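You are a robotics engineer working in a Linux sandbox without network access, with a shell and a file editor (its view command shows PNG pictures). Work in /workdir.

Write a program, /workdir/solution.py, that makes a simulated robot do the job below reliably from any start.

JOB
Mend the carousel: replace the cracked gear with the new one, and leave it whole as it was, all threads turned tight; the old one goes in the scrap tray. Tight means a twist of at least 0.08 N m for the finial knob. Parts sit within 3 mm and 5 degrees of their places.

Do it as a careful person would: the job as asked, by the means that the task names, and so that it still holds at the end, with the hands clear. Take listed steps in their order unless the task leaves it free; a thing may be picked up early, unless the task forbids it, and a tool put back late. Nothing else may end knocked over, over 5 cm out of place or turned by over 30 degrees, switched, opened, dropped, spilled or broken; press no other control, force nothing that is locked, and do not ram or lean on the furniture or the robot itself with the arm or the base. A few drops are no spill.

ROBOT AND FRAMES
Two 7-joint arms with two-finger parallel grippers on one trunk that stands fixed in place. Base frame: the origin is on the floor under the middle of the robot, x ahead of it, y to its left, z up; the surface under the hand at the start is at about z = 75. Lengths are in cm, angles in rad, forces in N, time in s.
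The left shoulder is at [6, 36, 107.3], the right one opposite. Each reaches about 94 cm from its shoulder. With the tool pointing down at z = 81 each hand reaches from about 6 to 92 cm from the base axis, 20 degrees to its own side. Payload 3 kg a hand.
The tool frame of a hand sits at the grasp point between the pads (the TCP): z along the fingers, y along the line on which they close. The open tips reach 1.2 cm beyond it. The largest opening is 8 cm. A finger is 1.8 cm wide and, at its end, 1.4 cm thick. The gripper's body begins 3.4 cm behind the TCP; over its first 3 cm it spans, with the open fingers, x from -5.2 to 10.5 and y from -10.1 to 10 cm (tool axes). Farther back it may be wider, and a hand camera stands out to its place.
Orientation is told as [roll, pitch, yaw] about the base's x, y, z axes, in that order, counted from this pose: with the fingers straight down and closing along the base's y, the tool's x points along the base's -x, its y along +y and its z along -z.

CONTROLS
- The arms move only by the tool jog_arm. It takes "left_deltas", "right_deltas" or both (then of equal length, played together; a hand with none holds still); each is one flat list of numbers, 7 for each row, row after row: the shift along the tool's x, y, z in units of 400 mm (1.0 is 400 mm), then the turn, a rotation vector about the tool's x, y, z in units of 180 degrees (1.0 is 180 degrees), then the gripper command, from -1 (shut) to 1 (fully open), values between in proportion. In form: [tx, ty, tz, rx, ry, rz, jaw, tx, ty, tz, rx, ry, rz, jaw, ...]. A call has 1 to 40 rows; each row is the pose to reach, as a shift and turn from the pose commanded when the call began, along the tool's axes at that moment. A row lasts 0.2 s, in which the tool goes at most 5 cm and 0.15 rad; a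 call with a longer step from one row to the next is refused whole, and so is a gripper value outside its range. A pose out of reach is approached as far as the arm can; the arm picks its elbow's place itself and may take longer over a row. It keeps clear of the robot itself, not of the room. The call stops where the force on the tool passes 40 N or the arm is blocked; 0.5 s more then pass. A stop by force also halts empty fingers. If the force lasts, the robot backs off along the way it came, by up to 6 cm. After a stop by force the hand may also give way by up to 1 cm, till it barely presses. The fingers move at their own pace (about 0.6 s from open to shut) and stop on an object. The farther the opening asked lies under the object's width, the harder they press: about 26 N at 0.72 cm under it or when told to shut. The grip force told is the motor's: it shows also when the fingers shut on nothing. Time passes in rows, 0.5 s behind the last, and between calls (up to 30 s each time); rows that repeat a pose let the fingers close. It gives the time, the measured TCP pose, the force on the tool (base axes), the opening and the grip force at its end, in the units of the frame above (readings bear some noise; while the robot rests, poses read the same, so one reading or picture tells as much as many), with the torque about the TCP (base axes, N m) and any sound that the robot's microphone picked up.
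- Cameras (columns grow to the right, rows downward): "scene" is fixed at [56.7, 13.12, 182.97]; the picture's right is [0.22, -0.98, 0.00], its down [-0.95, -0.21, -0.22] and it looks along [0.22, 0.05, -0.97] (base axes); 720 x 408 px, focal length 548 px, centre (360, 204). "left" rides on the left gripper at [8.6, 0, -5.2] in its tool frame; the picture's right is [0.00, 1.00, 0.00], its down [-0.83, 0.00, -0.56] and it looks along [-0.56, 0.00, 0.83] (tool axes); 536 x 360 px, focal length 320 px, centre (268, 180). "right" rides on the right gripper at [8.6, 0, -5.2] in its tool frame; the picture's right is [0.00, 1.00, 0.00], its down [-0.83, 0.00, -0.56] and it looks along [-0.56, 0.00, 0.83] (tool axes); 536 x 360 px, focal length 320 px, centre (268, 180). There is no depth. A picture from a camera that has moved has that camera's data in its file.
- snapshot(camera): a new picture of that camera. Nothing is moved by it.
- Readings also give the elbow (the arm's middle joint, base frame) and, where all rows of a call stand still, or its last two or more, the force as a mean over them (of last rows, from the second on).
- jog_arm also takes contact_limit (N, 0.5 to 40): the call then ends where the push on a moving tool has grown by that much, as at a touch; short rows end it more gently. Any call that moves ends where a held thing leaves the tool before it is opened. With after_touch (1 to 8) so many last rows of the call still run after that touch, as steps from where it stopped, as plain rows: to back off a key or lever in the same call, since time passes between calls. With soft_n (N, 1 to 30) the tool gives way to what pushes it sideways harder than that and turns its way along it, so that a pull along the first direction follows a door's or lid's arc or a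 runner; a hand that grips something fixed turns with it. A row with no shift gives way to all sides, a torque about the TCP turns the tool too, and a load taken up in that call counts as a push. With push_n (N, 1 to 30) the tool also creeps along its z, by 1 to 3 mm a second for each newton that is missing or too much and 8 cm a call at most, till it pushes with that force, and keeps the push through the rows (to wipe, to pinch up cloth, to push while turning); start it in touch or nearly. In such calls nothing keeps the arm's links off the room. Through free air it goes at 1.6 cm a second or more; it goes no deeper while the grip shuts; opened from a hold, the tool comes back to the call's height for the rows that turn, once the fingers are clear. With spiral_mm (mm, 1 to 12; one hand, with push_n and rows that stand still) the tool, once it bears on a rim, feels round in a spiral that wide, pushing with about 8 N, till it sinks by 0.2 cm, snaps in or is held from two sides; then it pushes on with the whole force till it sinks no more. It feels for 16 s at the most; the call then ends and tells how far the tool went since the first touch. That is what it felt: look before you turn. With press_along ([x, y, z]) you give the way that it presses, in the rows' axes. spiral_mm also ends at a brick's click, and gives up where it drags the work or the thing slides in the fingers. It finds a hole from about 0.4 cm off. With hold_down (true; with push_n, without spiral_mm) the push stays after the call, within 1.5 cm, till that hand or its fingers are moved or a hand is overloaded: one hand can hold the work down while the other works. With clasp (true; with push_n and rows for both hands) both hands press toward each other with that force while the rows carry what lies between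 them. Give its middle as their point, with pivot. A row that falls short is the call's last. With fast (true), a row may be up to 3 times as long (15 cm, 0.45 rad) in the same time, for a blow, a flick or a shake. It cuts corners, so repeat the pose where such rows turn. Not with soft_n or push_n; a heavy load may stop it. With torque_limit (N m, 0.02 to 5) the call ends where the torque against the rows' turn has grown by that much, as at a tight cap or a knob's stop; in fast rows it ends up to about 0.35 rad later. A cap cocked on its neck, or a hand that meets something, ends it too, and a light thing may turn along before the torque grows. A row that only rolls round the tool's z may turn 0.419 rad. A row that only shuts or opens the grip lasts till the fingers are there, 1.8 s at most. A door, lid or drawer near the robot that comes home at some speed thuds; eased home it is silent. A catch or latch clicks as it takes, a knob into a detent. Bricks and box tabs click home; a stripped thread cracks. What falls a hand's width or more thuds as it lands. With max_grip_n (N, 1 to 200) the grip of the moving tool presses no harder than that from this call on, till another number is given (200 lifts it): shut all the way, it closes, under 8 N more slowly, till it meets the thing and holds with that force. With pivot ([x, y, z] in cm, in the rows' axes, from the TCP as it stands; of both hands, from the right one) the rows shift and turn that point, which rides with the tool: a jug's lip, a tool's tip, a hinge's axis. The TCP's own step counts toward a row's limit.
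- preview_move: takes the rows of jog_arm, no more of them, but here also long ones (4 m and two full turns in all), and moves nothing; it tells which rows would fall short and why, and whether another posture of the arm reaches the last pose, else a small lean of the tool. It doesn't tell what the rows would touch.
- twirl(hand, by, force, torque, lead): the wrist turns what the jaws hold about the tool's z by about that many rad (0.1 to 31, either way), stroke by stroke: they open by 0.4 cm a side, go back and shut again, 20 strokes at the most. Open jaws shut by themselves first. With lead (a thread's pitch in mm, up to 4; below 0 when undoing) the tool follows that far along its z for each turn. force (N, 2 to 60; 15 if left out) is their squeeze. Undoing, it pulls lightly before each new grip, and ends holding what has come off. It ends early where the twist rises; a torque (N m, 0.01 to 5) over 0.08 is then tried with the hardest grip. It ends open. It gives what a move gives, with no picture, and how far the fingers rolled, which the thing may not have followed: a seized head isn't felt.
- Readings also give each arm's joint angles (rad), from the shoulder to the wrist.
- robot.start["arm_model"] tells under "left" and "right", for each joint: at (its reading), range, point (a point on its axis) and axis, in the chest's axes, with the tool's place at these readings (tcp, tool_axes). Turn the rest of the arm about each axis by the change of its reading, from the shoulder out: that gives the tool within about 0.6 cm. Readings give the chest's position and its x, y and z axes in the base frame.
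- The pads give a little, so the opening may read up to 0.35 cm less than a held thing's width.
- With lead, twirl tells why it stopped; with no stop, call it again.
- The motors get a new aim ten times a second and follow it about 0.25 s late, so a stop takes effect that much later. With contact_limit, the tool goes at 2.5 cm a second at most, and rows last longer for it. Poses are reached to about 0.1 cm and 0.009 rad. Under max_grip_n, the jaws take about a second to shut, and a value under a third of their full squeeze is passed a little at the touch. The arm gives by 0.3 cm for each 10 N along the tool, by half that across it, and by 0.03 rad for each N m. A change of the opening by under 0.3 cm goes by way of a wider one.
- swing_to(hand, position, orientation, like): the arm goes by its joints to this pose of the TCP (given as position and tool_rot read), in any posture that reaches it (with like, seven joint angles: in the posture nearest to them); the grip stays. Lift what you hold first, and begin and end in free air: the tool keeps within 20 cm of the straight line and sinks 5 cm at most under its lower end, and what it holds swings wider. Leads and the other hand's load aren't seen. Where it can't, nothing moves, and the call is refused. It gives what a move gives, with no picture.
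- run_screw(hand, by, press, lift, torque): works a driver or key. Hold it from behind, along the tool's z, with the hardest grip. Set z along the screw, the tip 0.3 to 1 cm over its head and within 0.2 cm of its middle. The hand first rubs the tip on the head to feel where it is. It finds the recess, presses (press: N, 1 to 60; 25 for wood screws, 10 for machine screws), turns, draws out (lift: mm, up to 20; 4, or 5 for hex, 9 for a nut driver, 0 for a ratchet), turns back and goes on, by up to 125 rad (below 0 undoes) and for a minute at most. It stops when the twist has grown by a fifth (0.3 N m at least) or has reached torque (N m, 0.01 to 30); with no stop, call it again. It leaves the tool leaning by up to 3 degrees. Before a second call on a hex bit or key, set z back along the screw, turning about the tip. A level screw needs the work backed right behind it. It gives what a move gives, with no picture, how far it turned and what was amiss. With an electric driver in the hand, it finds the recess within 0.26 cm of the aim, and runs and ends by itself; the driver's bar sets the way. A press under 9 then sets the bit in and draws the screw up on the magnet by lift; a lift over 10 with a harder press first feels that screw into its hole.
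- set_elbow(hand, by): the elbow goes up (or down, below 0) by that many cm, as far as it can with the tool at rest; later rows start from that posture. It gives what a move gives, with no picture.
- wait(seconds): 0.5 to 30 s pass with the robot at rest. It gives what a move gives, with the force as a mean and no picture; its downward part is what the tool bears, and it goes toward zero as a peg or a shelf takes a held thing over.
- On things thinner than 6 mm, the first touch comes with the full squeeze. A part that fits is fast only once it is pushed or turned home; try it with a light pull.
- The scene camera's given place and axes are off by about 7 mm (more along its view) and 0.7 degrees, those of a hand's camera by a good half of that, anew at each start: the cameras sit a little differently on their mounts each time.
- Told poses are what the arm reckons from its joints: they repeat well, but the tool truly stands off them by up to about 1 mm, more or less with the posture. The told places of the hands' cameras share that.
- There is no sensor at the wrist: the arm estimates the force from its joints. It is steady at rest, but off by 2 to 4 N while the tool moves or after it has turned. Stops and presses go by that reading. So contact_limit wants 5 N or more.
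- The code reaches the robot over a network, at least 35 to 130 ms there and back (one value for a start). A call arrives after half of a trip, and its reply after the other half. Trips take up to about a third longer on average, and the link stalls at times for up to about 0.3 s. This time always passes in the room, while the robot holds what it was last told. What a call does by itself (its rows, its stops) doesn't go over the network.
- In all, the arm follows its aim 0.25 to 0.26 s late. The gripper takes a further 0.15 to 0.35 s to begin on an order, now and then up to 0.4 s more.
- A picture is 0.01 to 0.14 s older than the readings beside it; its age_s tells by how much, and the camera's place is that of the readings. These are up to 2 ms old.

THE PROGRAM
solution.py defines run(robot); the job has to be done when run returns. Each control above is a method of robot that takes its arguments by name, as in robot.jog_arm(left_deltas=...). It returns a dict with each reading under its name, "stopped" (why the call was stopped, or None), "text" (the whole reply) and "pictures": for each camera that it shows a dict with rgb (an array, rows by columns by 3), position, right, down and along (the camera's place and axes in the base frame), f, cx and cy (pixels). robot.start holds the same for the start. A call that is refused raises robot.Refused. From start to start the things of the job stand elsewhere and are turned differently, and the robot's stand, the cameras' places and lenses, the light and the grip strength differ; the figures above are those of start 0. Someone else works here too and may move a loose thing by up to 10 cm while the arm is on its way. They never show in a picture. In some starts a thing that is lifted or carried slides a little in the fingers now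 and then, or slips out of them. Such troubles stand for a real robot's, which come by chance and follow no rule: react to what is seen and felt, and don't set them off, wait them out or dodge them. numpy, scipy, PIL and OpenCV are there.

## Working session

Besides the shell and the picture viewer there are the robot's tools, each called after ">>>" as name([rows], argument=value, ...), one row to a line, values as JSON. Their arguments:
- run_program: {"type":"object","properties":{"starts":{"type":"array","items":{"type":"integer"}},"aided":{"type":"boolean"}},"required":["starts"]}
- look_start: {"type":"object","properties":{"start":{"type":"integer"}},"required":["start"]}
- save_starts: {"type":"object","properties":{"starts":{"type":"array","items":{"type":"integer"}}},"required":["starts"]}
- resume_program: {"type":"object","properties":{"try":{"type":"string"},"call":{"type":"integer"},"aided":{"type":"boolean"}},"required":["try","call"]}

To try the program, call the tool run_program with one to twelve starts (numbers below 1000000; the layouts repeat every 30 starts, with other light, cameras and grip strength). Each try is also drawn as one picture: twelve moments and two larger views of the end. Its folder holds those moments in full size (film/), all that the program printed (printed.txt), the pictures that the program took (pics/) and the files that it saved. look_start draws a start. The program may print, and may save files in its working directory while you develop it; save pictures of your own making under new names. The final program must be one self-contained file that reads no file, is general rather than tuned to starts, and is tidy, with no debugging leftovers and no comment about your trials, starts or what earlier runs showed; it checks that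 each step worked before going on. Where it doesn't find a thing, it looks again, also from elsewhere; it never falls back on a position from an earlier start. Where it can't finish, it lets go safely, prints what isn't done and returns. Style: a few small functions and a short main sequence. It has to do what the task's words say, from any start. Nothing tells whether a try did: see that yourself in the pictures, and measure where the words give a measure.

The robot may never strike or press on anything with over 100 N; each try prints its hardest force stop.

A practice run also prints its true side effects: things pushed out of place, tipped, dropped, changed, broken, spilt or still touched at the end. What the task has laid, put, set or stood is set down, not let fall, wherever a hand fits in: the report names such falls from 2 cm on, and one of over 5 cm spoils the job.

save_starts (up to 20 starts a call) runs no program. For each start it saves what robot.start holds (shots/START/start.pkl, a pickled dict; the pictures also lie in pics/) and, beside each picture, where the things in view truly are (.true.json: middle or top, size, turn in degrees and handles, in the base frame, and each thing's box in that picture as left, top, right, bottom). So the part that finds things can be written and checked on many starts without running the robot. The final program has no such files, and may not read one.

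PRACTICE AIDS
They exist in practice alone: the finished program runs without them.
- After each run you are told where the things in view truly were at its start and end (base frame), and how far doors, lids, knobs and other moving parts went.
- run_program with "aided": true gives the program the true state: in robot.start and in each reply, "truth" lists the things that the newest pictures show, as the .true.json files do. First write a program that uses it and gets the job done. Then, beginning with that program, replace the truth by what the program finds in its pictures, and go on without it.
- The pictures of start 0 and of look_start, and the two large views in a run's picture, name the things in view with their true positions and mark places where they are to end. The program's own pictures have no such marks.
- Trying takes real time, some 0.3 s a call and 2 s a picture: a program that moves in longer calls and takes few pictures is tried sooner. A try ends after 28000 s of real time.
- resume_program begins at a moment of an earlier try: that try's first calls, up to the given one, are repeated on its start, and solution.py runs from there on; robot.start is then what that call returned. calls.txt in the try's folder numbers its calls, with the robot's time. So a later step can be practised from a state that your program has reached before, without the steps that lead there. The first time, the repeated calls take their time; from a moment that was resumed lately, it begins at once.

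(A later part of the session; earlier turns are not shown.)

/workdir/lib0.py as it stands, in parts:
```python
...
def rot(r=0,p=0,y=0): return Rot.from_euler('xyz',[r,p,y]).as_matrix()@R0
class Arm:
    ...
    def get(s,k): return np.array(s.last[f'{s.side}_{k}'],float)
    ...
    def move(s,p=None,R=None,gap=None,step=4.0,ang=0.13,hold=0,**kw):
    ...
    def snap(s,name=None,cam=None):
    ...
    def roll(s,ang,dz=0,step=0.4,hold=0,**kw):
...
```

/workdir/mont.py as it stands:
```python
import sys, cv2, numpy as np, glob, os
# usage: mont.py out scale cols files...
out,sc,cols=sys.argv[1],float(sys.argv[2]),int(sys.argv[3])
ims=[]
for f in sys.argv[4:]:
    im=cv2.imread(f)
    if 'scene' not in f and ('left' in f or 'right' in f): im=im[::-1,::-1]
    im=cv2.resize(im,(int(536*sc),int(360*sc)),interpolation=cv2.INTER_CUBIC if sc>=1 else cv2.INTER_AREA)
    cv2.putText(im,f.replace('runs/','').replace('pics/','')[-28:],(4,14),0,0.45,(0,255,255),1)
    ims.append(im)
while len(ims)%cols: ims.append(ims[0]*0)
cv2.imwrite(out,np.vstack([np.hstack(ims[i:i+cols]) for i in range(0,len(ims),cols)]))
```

```bash
cd /workdir; D=$(ls -d runs/* | tail -1); cat $D/printed.txt | tr -s ' ' | cut -c1-250; tail -14 $D/calls.txt | tr '\n' ';'
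```

```text
move [75.8 21.84 90.1 ] t 635.8 p [75.74 21.84 90.13] rot [ 0.002 -0.001 1. ] F [ 1.3 -1.4 -1.5] T [ 0.05 0.23 -0.12] gap 3.42 g 0.0 
 carouse [75.8, 21.8, 82.2] y-46 t0 | striped [75.8, 21.8, 86.5] y-54 t0 | finial [75.8, 21.8, 89.8] y113 t0
twirl t 658.8 p [75.81 21.82 90.1 ] rot [ 0.004 -0.002 -0.046] F [ 0.2 -2.4 -0.7] T [ 0.18 0.38 -0.24] gap 3.75 g 0.0 the twist at the wrist rose to the torque asked for ['fingers rolled: 1.082', 'strokes: 4', 'stopped: the twist at the wrist rose to
0.02 ['time: 658.8', 'fingers rolled: 1.082', 'strokes: 4', 'stopped: the twist at the wrist rose to the torque asked for'] {'stopped': 'the twist at the wrist rose to the torque asked for', 'time': 658.8, 'fingers rolled': 1.082, 'strokes': 4, 'pict
 carouse [75.8, 21.8, 82.2] y-46 t0 | striped [75.8, 21.8, 86.5] y-54 t0 | finial [75.8, 21.8, 89.8] y51 t0
twirl t 676.1 p [75.8 21.82 90.06] rot [-0.002 0.002 -2.081] F [ 1.4 -5.2 -2.1] T [ 0.48 0.89 -0.65] gap 3.72 g 0.1 the twist at the wrist rose to the torque asked for ['fingers rolled: 1.868', 'strokes: 3', 'stopped: the twist at the wrist rose to t
0.05 ['time: 676.1', 'fingers rolled: 1.868', 'strokes: 3', 'stopped: the twist at the wrist rose to the torque asked for'] {'stopped': 'the twist at the wrist rose to the torque asked for', 'time': 676.1, 'fingers rolled': 1.868, 'strokes': 3, 'pict
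 carouse [75.8, 21.8, 82.2] y-46 t0 | striped [75.8, 21.8, 86.5] y-54 t0 | finial [75.8, 21.8, 89.8] y-66 t0
twirl t 689.3 p [75.81 21.84 90.06] rot [-0.002 0.002 -2.255] F [ 0.4 -5.2 -1.5] T [ 0.41 0.88 -0.56] gap 3.72 g 0.2 the twist at the wrist rose to the torque asked for ['fingers rolled: 0.035', 'strokes: 2', 'stopped: the twist at the wrist rose to 
0.1 ['time: 689.3', 'fingers rolled: 0.035', 'strokes: 2', 'stopped: the twist at the wrist rose to the torque asked for'] {'stopped': 'the twist at the wrist rose to the torque asked for', 'time': 689.3, 'fingers rolled': 0.035, 'strokes': 2, 'pictu
 carouse [75.8, 21.8, 82.2] y-46 t0 | striped [75.8, 21.8, 86.5] y-54 t0 | finial [75.8, 21.8, 89.8] y-76 t0
twirl t 718.2 p [75.71 21.8 90.05] rot [ 0. 0.009 -0.529] F [-0.1 -3.8 -1.3] T [ 0.48 0.43 -0.4 ] gap 3.67 g 0.0 the twist at the wrist rose to the torque asked for ['fingers rolled: 2.356', 'strokes: 4', 'stopped: the twist at the wrist rose to the 
0.15 ['time: 718.2', 'fingers rolled: 2.356', 'strokes: 4', 'stopped: the twist at the wrist rose to the torque asked for'] {'stopped': 'the twist at the wrist rose to the torque asked for', 'time': 718.2, 'fingers rolled': 2.356, 'strokes': 4, 'pict
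 carouse [75.8, 21.7, 82.2] y-58 t0 | striped [75.8, 21.7, 86.5] y-66 t0 | finial [75.8, 21.7, 89.8] y-98 t0
twirl t 761.1 p [75.51 21.5 90.07] rot [-0.01 -0.002 -2.236] F [ 0.6 -6.7 -1.9] T [ 0.45 1.05 -0.73] gap 0.0 g 18.6 the grip shut on nothing ['fingers rolled: 5.986', 'strokes: 4', 'stopped: the grip shut on nothing']
0.2 ['time: 761.1', 'fingers rolled: 5.986', 'strokes: 4', 'stopped: the grip shut on nothing'] {'stopped': 'the grip shut on nothing', 'time': 761.1, 'fingers rolled': 5.986, 'strokes': 4, 'pictures': {}}
 carouse [77.2, 22.0, 82.5] y-180 t5 | striped [77.6, 22.3, 86.9] y169 t5 | finial [77.7, 22.5, 90.1] y140 t5
twirl t 763.3 p [75.51 21.5 90.07] rot [-0.01 -0.002 -2.236] F [ 0.5 -6.7 -1.9] T [ 0.43 1.04 -0.76] gap 0.0 g 18.6 the jaws are shut, and hold nothing ['fingers rolled: 0.0', 'strokes: 0', 'stopped: the jaws are shut, and hold nothing']
0.3 ['time: 763.3', 'fingers rolled: 0.0', 'strokes: 0', 'stopped: the jaws are shut, and hold nothing'] {'stopped': 'the jaws are shut, and hold nothing', 'time': 763.3, 'fingers rolled': 0.0, 'strokes': 0, 'pictures': {}}
 carouse [77.2, 22.0, 82.5] y-180 t5 | striped [77.6, 22.3, 86.9] y169 t5 | finial [77.7, 22.5, 90.1] y140 t5
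 
286 635.8 s jog_arm;287 635.9 s snapshot;288 658.8 s twirl;289 658.9 s snapshot;290 676.1 s twirl;291 676.1 s snapshot;292 689.3 s twirl;293 689.4 s snapshot;294 718.2 s twirl;295 718.3 s snapshot;296 761.1 s twirl;297 761.2 s snapshot;298 763.3 s twirl;299 763.4 s snapshot;
```

```bash
cd /workdir; cat lib0.py > solution.py; cat >> solution.py <<'E'
def run(robot):
    L=Arm(robot,'left'); L.jaw=-.06; L.rep=lambda t='':None
    C=np.array([75.8,21.83,0]); Z=np.array([0,0,1.])
    def meas(tag,n=8):
        v=np.array([o['left_ft_force']+o['left_ft_torque'] for o in [robot.wait(seconds=0.5) for i in range(n)]])
        t={t['name']:t for t in robot.snapshot(camera='left')['truth']}
        b=t.get('carousel base',{'yaw':np.nan})['yaw']
        print(tag,'yaw %.1f'%np.degrees(L.get('tool_rot')[2]),'Fz %.2f Tz %.3f sd %.3f'%(v[:,2].mean(),v[:,5].mean(),v[:,5].std()),'first',v[0,5],'base',b,'canopy',t['striped canopy']['yaw'],'fin',t['finial knob']['yaw'],[x for x in L.last['text'].split('\n') if not x.startswith(('left','right','chest','time'))])
    L.move(C+90.05*Z,rot(0,0,1.8)); L.move(gap=0,hold=1)
    L.roll(np.radians(85),dz=0.02); meas('free')
    for i in range(16):
        L.roll(np.radians(5)); meas(i)
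    L.move(gap=3.4,hold=1); meas('open'); L.roll(np.radians(5)); meas('open')
    L.move(C+90.0*Z);L.move(C+92*Z); meas('empty up',12); L.move(C+91*Z); meas('empty down',12); L.move(C+90.0*Z); L.move(gap=0,hold=1); L.move(C+92*Z,step=.3); meas('full up',12); L.move(C+91*Z); meas('full down',12); L.snap(); L.move(C+90.0*Z,step=.2); L.move(gap=4,hold=1)
    print(' '*2500)
E
```

```text
(no output)
```

>>> resume_program(try="014_start0", call=288, aided=true)

```text
start 0: the program ran to its end; ended at 912 s after 254 calls; force stops 0; side effects: none; picture: runs/015_start0/film.png
truly, at the start (base frame, cm): carousel base middle [75.5, 21.3, 82.2], turned -57.0 degrees; base lid middle [75.5, 21.3, 78.6], turned -57.0 degrees; car platform middle [75.5, 21.3, 82.8], turned -57.0 degrees; striped canopy middle [75.5, 21.3, 86.5], turned -57.0 degrees; new gear middle [70.8, 35.1, 75.9], turned -169.0 degrees; finial knob middle [75.5, 21.3, 89.8], turned -57.0 degrees; scrap tray top [81.7, -6.0, 75.4], turned -65.0 degrees; scrap tray middle [81.7, -6.0, 76.5], turned -65.0 degrees
truly, at the end (base frame, cm): carousel base middle [75.8, 21.8, 82.2], turned -64.0 degrees; base lid middle [75.8, 21.8, 78.6], turned -64.0 degrees; car platform middle [75.8, 21.8, 82.8], turned -71.0 degrees; striped canopy middle [75.8, 21.8, 86.5], turned -73.0 degrees; finial knob middle [75.8, 21.8, 89.8], turned -104.0 degrees; cracked gear middle [75.2, 8.0, 75.9], turned -51.0 degrees; scrap tray top [81.7, -6.0, 75.4], turned -65.0 degrees; scrap tray middle [81.7, -6.0, 76.5], turned -65.0 degrees; leaflet middle [108.9, 39.0, 88.3], turned -83.0 degrees
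```

```bash
cd /workdir; D=$(ls -d runs/* | tail -1); cat $D/printed.txt | tr -s ' ' | cut -c1-250
```

```text
free yaw 17.8 Fz -0.72 Tz -0.272 sd 0.027 first -0.24 base -46.0 canopy -54.0 fin -34.0 []
0 yaw 13.3 Fz -1.52 Tz -0.294 sd 0.017 first -0.33 base -46.0 canopy -54.0 fin -39.0 []
1 yaw 8.2 Fz -0.85 Tz -0.210 sd 0.049 first -0.28 base -46.0 canopy -54.0 fin -44.0 []
2 yaw 3.0 Fz -1.55 Tz -0.338 sd 0.020 first -0.37 base -46.0 canopy -54.0 fin -49.0 []
3 yaw -2.0 Fz -1.89 Tz -0.379 sd 0.028 first -0.4 base -46.0 canopy -54.0 fin -54.0 []
4 yaw -6.9 Fz -0.60 Tz -0.378 sd 0.014 first -0.35 base -46.0 canopy -54.0 fin -59.0 []
5 yaw -11.9 Fz -0.65 Tz -0.405 sd 0.023 first -0.37 base -46.0 canopy -54.0 fin -64.0 []
6 yaw -16.8 Fz -1.05 Tz -0.269 sd 0.030 first -0.26 base -46.0 canopy -54.0 fin -69.0 []
7 yaw -21.7 Fz -1.23 Tz -0.316 sd 0.023 first -0.32 base -46.0 canopy -54.0 fin -74.0 []
8 yaw -26.7 Fz -0.51 Tz -0.320 sd 0.027 first -0.28 base -46.0 canopy -54.0 fin -78.0 []
9 yaw -31.9 Fz -1.66 Tz -0.472 sd 0.016 first -0.49 base -46.0 canopy -54.0 fin -79.0 []
10 yaw -36.9 Fz -1.88 Tz -0.463 sd 0.020 first -0.44 base -46.0 canopy -54.0 fin -83.0 []
11 yaw -41.6 Fz -1.84 Tz -0.334 sd 0.039 first -0.28 base -46.0 canopy -54.0 fin -86.0 []
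12 yaw -46.6 Fz -1.84 Tz -0.470 sd 0.009 first -0.46 base -50.0 canopy -58.0 fin -90.0 []
13 yaw -51.9 Fz -1.29 Tz -0.390 sd 0.014 first -0.37 base -55.0 canopy -63.0 fin -95.0 []
14 yaw -56.9 Fz -1.01 Tz -0.535 sd 0.034 first -0.5 base -60.0 canopy -68.0 fin -99.0 []
15 yaw -62.0 Fz -0.96 Tz -0.449 sd 0.013 first -0.46 base -65.0 canopy -73.0 fin -104.0 []
open yaw -61.9 Fz -1.29 Tz -0.484 sd 0.017 first -0.48 base -65.0 canopy -73.0 fin -104.0 []
open yaw -67.0 Fz -2.14 Tz -0.508 sd 0.026 first -0.46 base -65.0 canopy -73.0 fin -104.0 []
empty up yaw -67.0 Fz -2.05 Tz -0.519 sd 0.023 first -0.57 base -65.0 canopy -73.0 fin -104.0 []
empty down yaw -67.0 Fz -1.48 Tz -0.539 sd 0.033 first -0.49 base -65.0 canopy -73.0 fin -104.0 []
full up yaw -67.0 Fz -8.54 Tz -0.599 sd 0.026 first -0.63 base -64.0 canopy -73.0 fin -104.0 []
full down yaw -67.0 Fz -8.52 Tz -0.453 sd 0.017 first -0.48 base -64.0 canopy -73.0 fin -104.0 []
 carouse [75.8, 21.9, 83.2] y-64 t0 | base li [75.8, 21.9, 79.6] y-64 t0 | car pla [75.8, 21.8, 83.8] y-71 t0 | striped [75.8, 21.8, 87.6] y-73 t0 | finial [75.8, 21.8, 90.8] y-104 t0 | cracked [75.2, 8.0, 75.9] y-51 t0
 
```

```bash
cd /workdir; tail -1 runs/015_start0/calls.txt; cat lib0.py > solution.py; cat >> solution.py <<'E'
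def run(robot):
    L=Arm(robot,'left'); L.jaw=-.06; L.rep=lambda t='':None
    C=np.array([75.8,21.83,0]); Z=np.array([0,0,1.])
    def meas(tag):
        t={t['name']:t for t in robot.snapshot(camera='left')['truth']}
        b=t.get('carousel base',{'yaw':np.nan,'centre':0})
        print(tag,'yaw %.1f'%np.degrees(L.get('tool_rot')[2]),'g',L.get('grasp_force'),'F',L.get('ft_force'),'base',b['yaw'],b['centre'],'fin',t['finial knob']['yaw'],[x for x in L.last['text'].split('\n') if not x.startswith(('left','right','chest','time'))])
    L.move(C+90.05*Z,rot(0,0,1.8)); L.move(gap=0,hold=1)
    L.roll(np.radians(150),dz=0.02,step=0.1); meas('tight'); L.move(gap=3.4,hold=1); L.move(C+90.05*Z,rot(0,0,1.0));
    for g in (3,4,5,7,10):
        L.move(gap=0,hold=1,max_grip_n=g); L.move(C+90.55*Z,step=0.1); meas(f'lift {g}'); L.move(C+90.05*Z,step=0.1); L.move(gap=3.4,hold=1)
    for g in (5,7,10,13,16,20,200):
        L.move(gap=0,hold=1,max_grip_n=g); L.roll(np.radians(20),step=0.05); meas(f'turn {g}'); L.move(gap=3.4,hold=1)
    L.move(C+90.2*Z,rot(0,0,1.0)); L.move(gap=0,hold=1)
    for dz in (0.1,0.1,0.1,0.1):
        L.roll(0.01,dz=dz); meas('press'); L.roll(np.radians(20),step=0.05); meas(f'turn')
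    print(' '*2500)
E
```

```text
542 911.8 s jog_arm
```

>>> resume_program(try="014_start0", call=288, aided=true)

```text
start 0: the program ran to its end; ended at 768 s after 77 calls; force stops 0; side effects: ca finial is still touched; picture: runs/016_start0/film.png
truly, at the start (base frame, cm): carousel base middle [75.5, 21.3, 82.2], turned -57.0 degrees; base lid middle [75.5, 21.3, 78.6], turned -57.0 degrees; car platform middle [75.5, 21.3, 82.8], turned -57.0 degrees; striped canopy middle [75.5, 21.3, 86.5], turned -57.0 degrees; new gear middle [70.8, 35.1, 75.9], turned -169.0 degrees; finial knob middle [75.5, 21.3, 89.8], turned -57.0 degrees; scrap tray top [81.7, -6.0, 75.4], turned -65.0 degrees; scrap tray middle [81.7, -6.0, 76.5], turned -65.0 degrees
truly, at the end (base frame, cm): carousel base middle [75.8, 21.8, 82.2], turned -69.0 degrees; base lid middle [75.8, 21.8, 78.6], turned -69.0 degrees; car platform middle [75.7, 21.8, 82.8], turned -75.0 degrees; striped canopy middle [75.8, 21.8, 86.5], turned -77.0 degrees; finial knob middle [75.8, 21.8, 89.8], turned -109.0 degrees; cracked gear middle [75.2, 8.0, 75.9], turned -51.0 degrees; scrap tray top [81.7, -6.0, 75.4], turned -65.0 degrees; scrap tray middle [81.7, -6.0, 76.5], turned -65.0 degrees; leaflet middle [108.9, 39.0, 88.3], turned -83.0 degrees
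```

```bash
cd /workdir; D=$(ls -d runs/* | tail -1); cat $D/printed.txt | tr -s ' ' | cut -c1-250
```

```text
tight yaw -47.0 g 26.1 F [ 0.3 -3.5 -1. ] base -54.0 [75.8, 21.8, 82.2] fin -94.0 []
lift 3 yaw 57.5 g 2.3 F [ 1.5 -1.3 -3. ] base -54.0 [75.8, 21.8, 82.2] fin -94.0 []
lift 4 yaw 57.5 g 4.7 F [ 1.7 -1.5 -4.7] base -54.0 [75.8, 21.8, 82.2] fin -93.0 []
lift 5 yaw 57.5 g 5.5 F [ 2. -0.8 -5.1] base -54.0 [75.8, 21.8, 82.2] fin -93.0 []
lift 7 yaw 57.5 g 5.1 F [ 2.1 -1.1 -4.9] base -54.0 [75.8, 21.8, 82.2] fin -93.0 []
lift 10 yaw 57.4 g 9.8 F [ 2.2 -1.3 -5.2] base -54.0 [75.8, 21.8, 82.2] fin -93.0 []
turn 5 yaw 37.4 g 5.6 F [ 0.2 -1.4 0. ] base -54.0 [75.8, 21.8, 82.2] fin -94.0 []
turn 7 yaw 17.4 g 6.0 F [ 0.3 -1.5 -0.7] base -54.0 [75.8, 21.8, 82.2] fin -94.0 []
turn 10 yaw -2.4 g 10.0 F [ 0.7 -2.7 0.3] base -54.0 [75.8, 21.8, 82.2] fin -94.0 []
turn 13 yaw -22.5 g 13.6 F [ 1.2 -4.2 -0.3] base -54.0 [75.8, 21.8, 82.2] fin -94.0 []
turn 16 yaw -42.3 g 14.8 F [ 0.6 -4.4 -1.7] base -54.0 [75.8, 21.8, 82.2] fin -94.0 []
turn 20 yaw -62.2 g 18.7 F [ 0.5 -3.9 -1.7] base -54.0 [75.8, 21.8, 82.2] fin -94.0 []
turn 200 yaw -82.2 g 26.2 F [-0.6 -5.3 -0.6] base -69.0 [75.8, 21.8, 82.2] fin -108.0 []
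press yaw 57.1 g 26.1 F [ 1. -2. 0.9] base -69.0 [75.8, 21.8, 82.2] fin -108.0 []
turn yaw 36.9 g 25.5 F [ 1.4 -2.9 0.1] base -69.0 [75.8, 21.8, 82.2] fin -109.0 []
press yaw 36.5 g 25.7 F [ 1. -2.4 2.5] base -69.0 [75.8, 21.8, 82.2] fin -109.0 []
turn yaw 16.2 g 26.0 F [ 1.3 -2.8 1.1] base -69.0 [75.8, 21.8, 82.2] fin -109.0 []
press yaw 15.8 g 26.4 F [ 0.5 -2.6 3. ] base -69.0 [75.8, 21.8, 82.2] fin -109.0 []
turn yaw -4.4 g 26.1 F [ 0.3 -3.3 2.4] base -69.0 [75.8, 21.8, 82.2] fin -109.0 []
press yaw -4.8 g 26.3 F [ 0. -3.7 3.9] base -69.0 [75.8, 21.8, 82.2] fin -109.0 []
turn yaw -24.7 g 26.4 F [ 0. -2.6 3.5] base -69.0 [75.8, 21.8, 82.2] fin -109.0 []
 
```

```bash
cd /workdir; python3 mont.py pics/a.png 0.62 6 $(for s in $(seq 0 29); do echo shots/$s/pics/000_left.png; done)
```

```text
(no output)
```

View /workdir/pics/a.png

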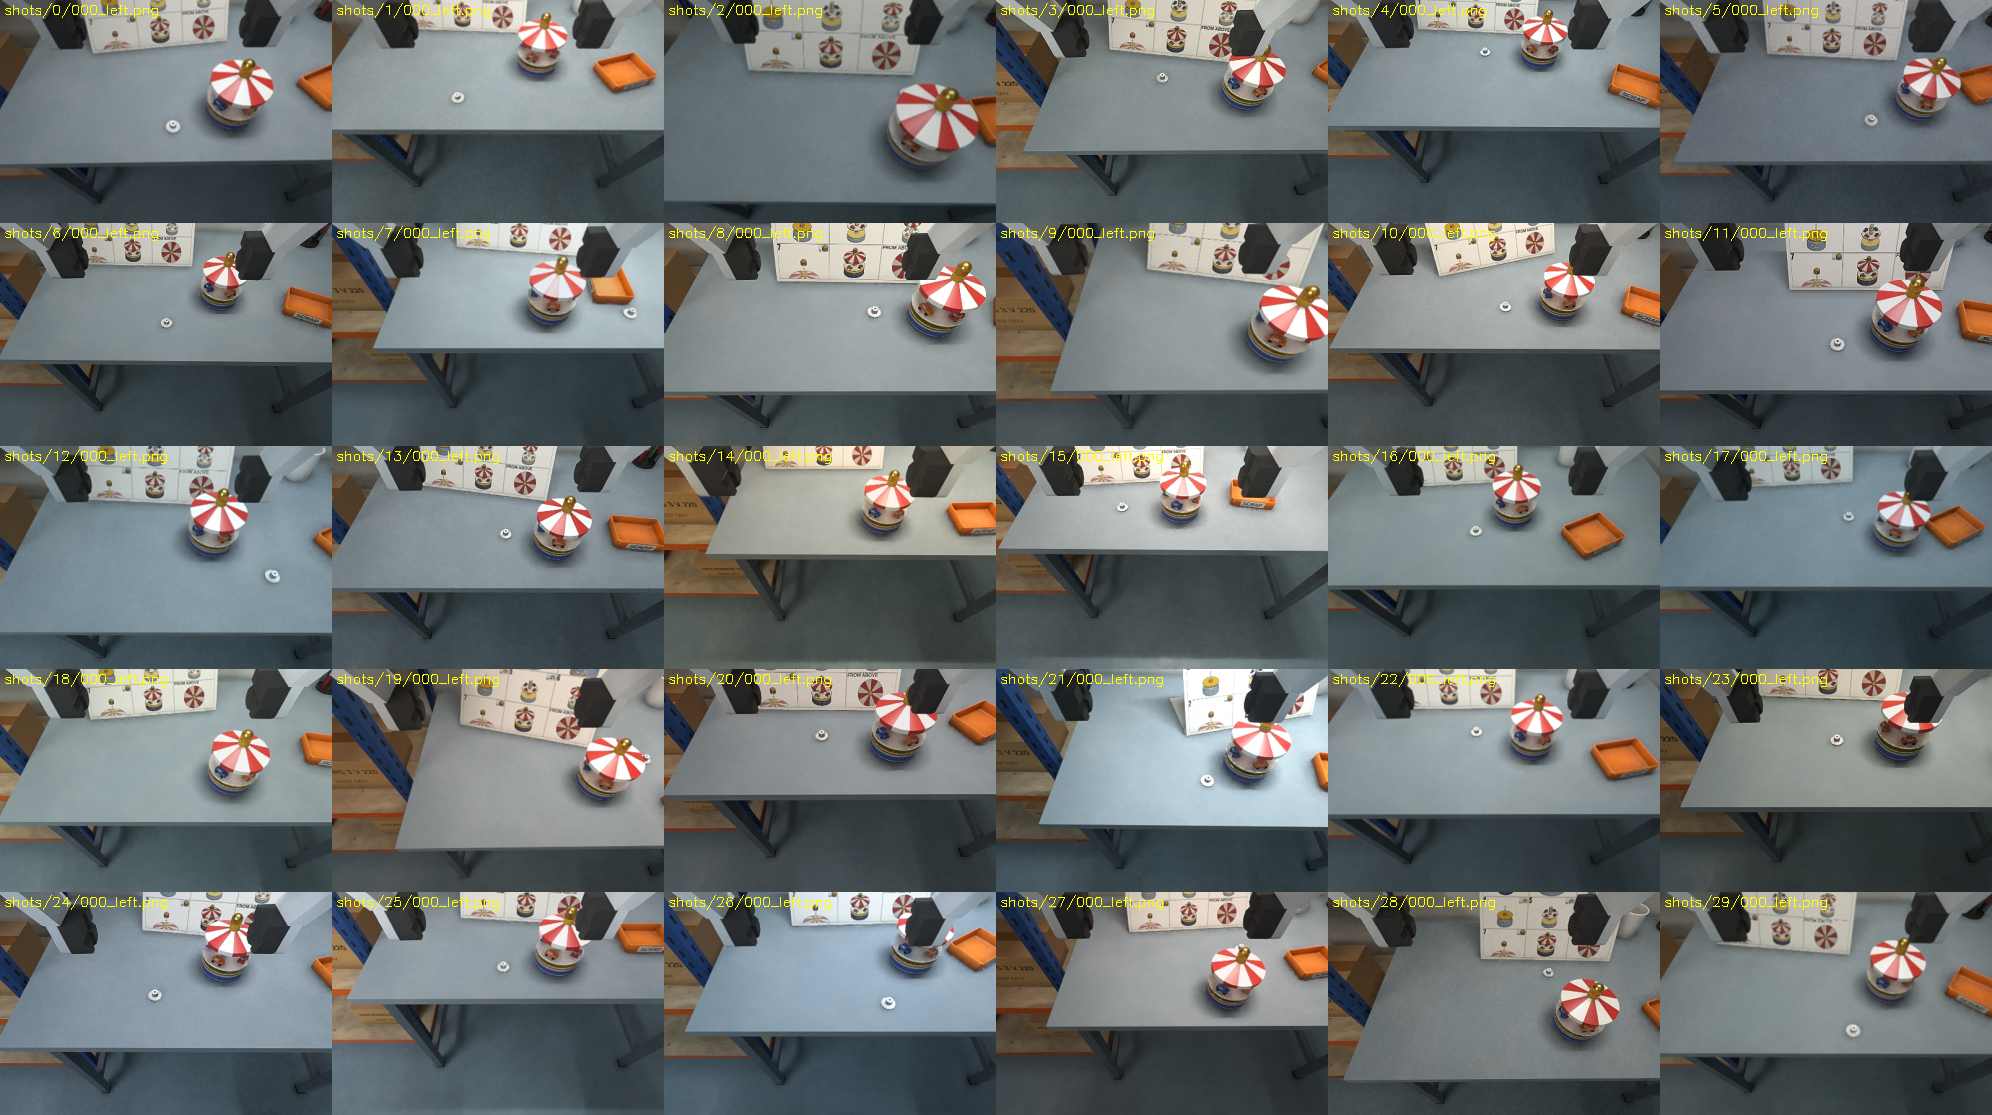

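```bash
cd /workdir
cat lib0.py > solution.py; cat >> solution.py <<'E'
SHOW=[]
def run(robot):
    L=Arm(robot,'left'); Rr=Arm(robot,'right'); Z=np.array([0,0,1.])
    t={t['name']:t for t in robot.start['truth'] if 'centre' in t}
    C=np.array(t['striped canopy']['centre'])*[1,1,0]
    Rr.move([55,-30,110],rot(0,0,1.6)); Rr.move([62,-30,108],rot(0,np.radians(42),np.pi)); Rr.snap('r0')
    Rr.move([50,-45,108]); 
    L.last=Rr.last
    RB=rot(0,np.radians(42),-np.pi)
    L.move([58,33,110],rot(0,0,-1.6)); L.move([68,36,108],RB); L.snap('s1')
    L.move([70,2,108]); L.snap('s2')
    L.move(C+104*Z-[4,0,0]); L.snap('b1')
    L.move(C+93.5*Z-[4,0,0]); L.snap('b2')
    L.move(gap=2,hold=1); L.snap('b3')
    for i,y in enumerate((-np.pi,-np.pi/2,0,np.pi/2)):
        L.move(C+93.5*Z-[1,0,0],rot(0,0,y),gap=8,ang=0.14); L.snap(f'v{i}')
    print(' '*2500)
E
```

```text
(no output)
```

>>> run_program(starts=[1,2,7,9,12,14,15,19,21,28], aided=true)

```text
start 1: the program ran to its end; ended at 34 s after 23 calls; force stops 0; side effects: none; picture: runs/017_start1/film.png
truly, at the start (base frame, cm): carousel base middle [84.8, 22.1, 82.2], turned -122.0 degrees; base lid middle [84.8, 22.1, 78.6], turned -122.0 degrees; car platform middle [84.8, 22.1, 82.8], turned -122.0 degrees; striped canopy middle [84.8, 22.1, 86.5], turned -122.0 degrees; new gear middle [71.6, 44.0, 75.9], turned -139.0 degrees; finial knob middle [84.8, 22.1, 89.8], turned -122.0 degrees; scrap tray top [80.1, -1.4, 75.4], turned -72.0 degrees
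truly, at the end (base frame, cm): carousel base middle [84.8, 22.1, 82.2], turned -122.0 degrees; base lid middle [84.8, 22.1, 78.6], turned -122.0 degrees; car platform middle [84.8, 22.1, 82.8], turned -122.0 degrees; striped canopy middle [84.8, 22.1, 86.5], turned -122.0 degrees; new gear middle [71.6, 44.0, 75.9], turned -139.0 degrees; finial knob middle [84.8, 22.1, 89.8], turned -122.0 degrees; scrap tray top [80.1, -1.4, 75.4], turned -72.0 degrees; scrap tray middle [80.1, -1.4, 76.5], turned -72.0 degrees; leaflet middle [110.4, 45.1, 88.3], turned -93.0 degrees; mug middle [115.5, 0.0, 79.7], turned -50.0 degrees

start 2: the program ran to its end; ended at 33 s after 23 calls; force stops 0; side effects: none; picture: runs/017_start2/film.png
truly, at the start (base frame, cm): carousel base middle [69.0, 5.4, 82.2], turned -135.0 degrees; base lid middle [69.0, 5.4, 78.6], turned -135.0 degrees; car platform middle [69.0, 5.4, 82.8], turned -135.0 degrees; striped canopy middle [69.0, 5.4, 86.5], turned -135.0 degrees; new gear middle [81.1, 4.2, 75.9], turned -137.0 degrees; finial knob middle [69.0, 5.4, 89.8], turned -135.0 degrees; scrap tray top [73.8, -14.6, 75.4], turned -82.0 degrees; leaflet middle [97.3, 21.9, 88.3], turned -92.0 degrees; scrap tray middle [73.8, -14.6, 76.5], turned -82.0 degrees
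truly, at the end (base frame, cm): carousel base middle [69.0, 5.4, 82.2], turned -135.0 degrees; base lid middle [69.0, 5.4, 78.6], turned -135.0 degrees; car platform middle [69.0, 5.4, 82.8], turned -135.0 degrees; striped canopy middle [69.0, 5.4, 86.5], turned -135.0 degrees; new gear middle [81.1, 4.2, 75.9], turned -137.0 degrees; finial knob middle [69.0, 5.4, 89.8], turned -135.0 degrees; scrap tray top [73.8, -14.6, 75.4], turned -82.0 degrees; scrap tray middle [73.8, -14.6, 76.5], turned -82.0 degrees; leaflet middle [97.3, 21.9, 88.3], turned -92.0 degrees

start 7: the program ran to its end; ended at 34 s after 23 calls; force stops 0; side effects: none; picture: runs/017_start7/film.png
truly, at the start (base frame, cm): carousel base middle [74.7, 20.0, 82.2], turned -97.0 degrees; base lid middle [74.7, 20.0, 78.6], turned -97.0 degrees; car platform middle [74.7, 20.0, 82.8], turned -97.0 degrees; striped canopy middle [74.7, 20.0, 86.5], turned -97.0 degrees; new gear middle [72.7, -1.1, 75.9], turned -72.0 degrees; finial knob middle [74.7, 20.0, 89.8], turned -97.0 degrees; scrap tray top [83.0, 2.0, 75.4], turned 177.0 degrees
truly, at the end (base frame, cm): carousel base middle [74.7, 20.0, 82.2], turned -97.0 degrees; base lid middle [74.7, 20.0, 78.6], turned -97.0 degrees; car platform middle [74.7, 20.0, 82.8], turned -97.0 degrees; striped canopy middle [74.7, 20.0, 86.5], turned -97.0 degrees; new gear middle [72.7, -1.1, 75.9], turned -72.0 degrees; finial knob middle [74.7, 20.0, 89.8], turned -97.0 degrees; scrap tray middle [83.0, 2.0, 76.5], turned 177.0 degrees; leaflet middle [109.8, 25.7, 88.3], turned -97.0 degrees

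start 9: the program ran to its end; ended at 33 s after 23 calls; force stops 0; side effects: none; picture: runs/017_start9/film.png
truly, at the start (base frame, cm): carousel base middle [68.8, 16.8, 82.2], turned -126.0 degrees; base lid middle [68.8, 16.8, 78.6], turned -126.0 degrees; car platform middle [68.8, 16.8, 82.8], turned -126.0 degrees; striped canopy middle [68.8, 16.8, 86.5], turned -126.0 degrees; new gear middle [74.4, -2.1, 75.9], turned 7.0 degrees; finial knob middle [68.8, 16.8, 89.8], turned -126.0 degrees; scrap tray top [79.3, -14.8, 75.4], turned -115.0 degrees; scrap tray middle [79.3, -14.8, 76.5], turned -115.0 degrees
truly, at the end (base frame, cm): carousel base middle [68.8, 16.8, 82.2], turned -126.0 degrees; base lid middle [68.8, 16.8, 78.6], turned -126.0 degrees; car platform middle [68.8, 16.8, 82.8], turned -126.0 degrees; striped canopy middle [68.8, 16.8, 86.5], turned -126.0 degrees; new gear middle [74.4, -2.1, 75.9], turned 7.0 degrees; finial knob middle [68.8, 16.8, 89.8], turned -126.0 degrees; scrap tray top [79.3, -14.8, 75.4], turned -115.0 degrees; leaflet middle [98.8, 23.1, 88.3], turned -101.0 degrees; scrap tray middle [79.3, -14.8, 76.5], turned -115.0 degrees

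start 12: the program ran to its end; ended at 34 s after 23 calls; force stops 0; side effects: none; picture: runs/017_start12/film.png
truly, at the start (base frame, cm): carousel base middle [80.9, 28.7, 82.2], turned -67.0 degrees; base lid middle [80.9, 28.7, 78.6], turned -67.0 degrees; car platform middle [80.9, 28.7, 82.8], turned -67.0 degrees; striped canopy middle [80.9, 28.7, 86.5], turned -67.0 degrees; new gear middle [69.9, 15.9, 75.9], turned 174.0 degrees; finial knob middle [80.9, 28.7, 89.8], turned -67.0 degrees; scrap tray top [79.2, -5.8, 75.4], turned -64.0 degrees; scrap tray middle [79.2, -5.8, 76.5], turned -64.0 degrees
truly, at the end (base frame, cm): carousel base middle [80.9, 28.7, 82.2], turned -67.0 degrees; base lid middle [80.9, 28.7, 78.6], turned -67.0 degrees; car platform middle [80.9, 28.7, 82.8], turned -67.0 degrees; striped canopy middle [80.9, 28.7, 86.5], turned -67.0 degrees; new gear middle [69.9, 15.9, 75.9], turned 174.0 degrees; finial knob middle [80.9, 28.7, 89.8], turned -67.0 degrees; leaflet middle [104.6, 43.1, 88.3], turned -94.0 degrees; scrap tray middle [79.2, -5.8, 76.5], turned -64.0 degrees

start 14: the program ran to its end; ended at 36 s after 23 calls; force stops 0; side effects: none; picture: runs/017_start14/film.png
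truly, at the start (base frame, cm): carousel base middle [74.8, 20.9, 82.2], turned -48.0 degrees; base lid middle [74.8, 20.9, 78.6], turned -48.0 degrees; car platform middle [74.8, 20.9, 82.8], turned -48.0 degrees; striped canopy middle [74.8, 20.9, 86.5], turned -48.0 degrees; new gear middle [87.8, 18.8, 75.9], turned -109.0 degrees; finial knob middle [74.8, 20.9, 89.8], turned -48.0 degrees; scrap tray top [74.4, -6.0, 75.4], turned -87.0 degrees; scrap tray middle [74.4, -6.0, 76.5], turned -87.0 degrees
truly, at the end (base frame, cm): carousel base middle [74.8, 20.9, 82.2], turned -48.0 degrees; base lid middle [74.8, 20.9, 78.6], turned -48.0 degrees; car platform middle [74.8, 20.9, 82.8], turned -48.0 degrees; striped canopy middle [74.8, 20.9, 86.5], turned -48.0 degrees; new gear middle [87.8, 18.8, 75.9], turned -109.0 degrees; finial knob middle [74.8, 20.9, 89.8], turned -48.0 degrees; scrap tray top [74.4, -6.0, 75.4], turned -87.0 degrees; scrap tray middle [74.4, -6.0, 76.5], turned -87.0 degrees; leaflet middle [109.5, 38.1, 88.3], turned -89.0 degrees

start 15: the program ran to its end; ended at 36 s after 23 calls; force stops 0; side effects: none; picture: runs/017_start15/film.png
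truly, at the start (base frame, cm): carousel base middle [77.6, 28.7, 82.2], turned -20.0 degrees; base lid middle [77.6, 28.7, 78.6], turned -20.0 degrees; car platform middle [77.6, 28.7, 82.8], turned -20.0 degrees; striped canopy middle [77.6, 28.7, 86.5], turned -20.0 degrees; new gear middle [78.2, 46.5, 75.9], turned -143.0 degrees; finial knob middle [77.6, 28.7, 89.8], turned -20.0 degrees; scrap tray top [83.8, 5.5, 75.4], turned -100.0 degrees; scrap tray middle [83.8, 5.5, 76.5], turned -100.0 degrees
truly, at the end (base frame, cm): carousel base middle [77.6, 28.7, 82.2], turned -20.0 degrees; base lid middle [77.6, 28.7, 78.6], turned -20.0 degrees; car platform middle [77.6, 28.7, 82.8], turned -20.0 degrees; striped canopy middle [77.6, 28.7, 86.5], turned -20.0 degrees; new gear middle [78.2, 46.5, 75.9], turned -143.0 degrees; finial knob middle [77.6, 28.7, 89.8], turned -20.0 degrees; scrap tray top [83.8, 5.5, 75.4], turned -100.0 degrees; leaflet middle [100.8, 41.9, 88.3], turned -84.0 degrees; scrap tray middle [83.8, 5.5, 76.5], turned -100.0 degrees

start 19: the program ran to its end; ended at 33 s after 23 calls; force stops 0; side effects: none; picture: runs/017_start19/film.png
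truly, at the start (base frame, cm): carousel base middle [79.5, 7.9, 82.2], turned -109.0 degrees; base lid middle [79.5, 7.9, 78.6], turned -109.0 degrees; car platform middle [79.5, 7.9, 82.8], turned -109.0 degrees; striped canopy middle [79.5, 7.9, 86.5], turned -109.0 degrees; new gear middle [87.0, -7.7, 75.9], turned -175.0 degrees; finial knob middle [79.5, 7.9, 89.8], turned -109.0 degrees; scrap tray top [70.7, -13.5, 75.4], turned -78.0 degrees; scrap tray middle [70.7, -13.5, 76.5], turned -78.0 degrees
truly, at the end (base frame, cm): carousel base middle [79.5, 7.9, 82.2], turned -109.0 degrees; base lid middle [79.5, 7.9, 78.6], turned -109.0 degrees; car platform middle [79.5, 7.9, 82.8], turned -109.0 degrees; striped canopy middle [79.5, 7.9, 86.5], turned -109.0 degrees; new gear middle [87.0, -7.7, 75.9], turned -175.0 degrees; finial knob middle [79.5, 7.9, 89.8], turned -109.0 degrees; scrap tray top [70.7, -13.5, 75.4], turned -78.0 degrees; scrap tray middle [70.7, -13.5, 76.5], turned -78.0 degrees; leaflet middle [106.8, 24.4, 88.3], turned -106.0 degrees

start 21: the program ran to its end; ended at 34 s after 23 calls; force stops 0; side effects: none; picture: runs/017_start21/film.png
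truly, at the start (base frame, cm): carousel base middle [74.2, 14.7, 82.2], turned -81.0 degrees; base lid middle [74.2, 14.7, 78.6], turned -81.0 degrees; car platform middle [74.2, 14.7, 82.8], turned -81.0 degrees; striped canopy middle [74.2, 14.7, 86.5], turned -81.0 degrees; new gear middle [68.9, 25.3, 75.9], turned 167.0 degrees; finial knob middle [74.2, 14.7, 89.8], turned -81.0 degrees; scrap tray top [70.6, -9.0, 75.4], turned 79.0 degrees; scrap tray middle [70.6, -9.0, 76.5], turned 79.0 degrees
truly, at the end (base frame, cm): carousel base middle [74.2, 14.7, 82.2], turned -81.0 degrees; base lid middle [74.2, 14.7, 78.6], turned -81.0 degrees; car platform middle [74.2, 14.7, 82.8], turned -81.0 degrees; striped canopy middle [74.2, 14.7, 86.5], turned -81.0 degrees; new gear middle [68.9, 25.3, 75.9], turned 167.0 degrees; finial knob middle [74.2, 14.7, 89.8], turned -81.0 degrees; scrap tray top [70.6, -9.0, 75.4], turned 79.0 degrees; leaflet middle [99.1, 11.4, 88.3], turned -76.0 degrees; scrap tray middle [70.6, -9.0, 76.5], turned 79.0 degrees

start 28: the program ran to its end; ended at 35 s after 23 calls; force stops 0; side effects: none; picture: runs/017_start28/film.png
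truly, at the start (base frame, cm): carousel base middle [71.7, 12.5, 82.2], turned -88.0 degrees; base lid middle [71.7, 12.5, 78.6], turned -88.0 degrees; car platform middle [71.7, 12.5, 82.8], turned -88.0 degrees; striped canopy middle [71.7, 12.5, 86.5], turned -88.0 degrees; new gear middle [89.2, 16.7, 75.9], turned 179.0 degrees; finial knob middle [71.7, 12.5, 89.8], turned -88.0 degrees; scrap tray top [73.2, -14.1, 75.4], turned -73.0 degrees; scrap tray middle [73.2, -14.1, 76.5], turned -73.0 degrees
truly, at the end (base frame, cm): carousel base middle [71.7, 12.5, 82.2], turned -88.0 degrees; base lid middle [71.7, 12.5, 78.6], turned -88.0 degrees; car platform middle [71.7, 12.5, 82.8], turned -88.0 degrees; striped canopy middle [71.7, 12.5, 86.5], turned -88.0 degrees; new gear middle [89.2, 16.7, 75.9], turned 179.0 degrees; finial knob middle [71.7, 12.5, 89.8], turned -88.0 degrees; scrap tray top [73.2, -14.1, 75.4], turned -73.0 degrees; scrap tray middle [73.2, -14.1, 76.5], turned -73.0 degrees; leaflet middle [104.5, 16.7, 88.3], turned -92.0 degrees
```

```bash
cd /workdir; ls runs | tail -10; grep -h "reach\|stopped\|leant" runs/0{17,18,19,2?}_*/printed.txt | cut -c1-250
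```

```text
017_start1
017_start12
017_start14
017_start15
017_start19
017_start2
017_start21
017_start28
017_start7
017_start9grep: runs/018_*/printed.txt: No such file or directory
grep: runs/019_*/printed.txt: No such file or directory
grep: runs/02?_*/printed.txt: No such file or directory
```

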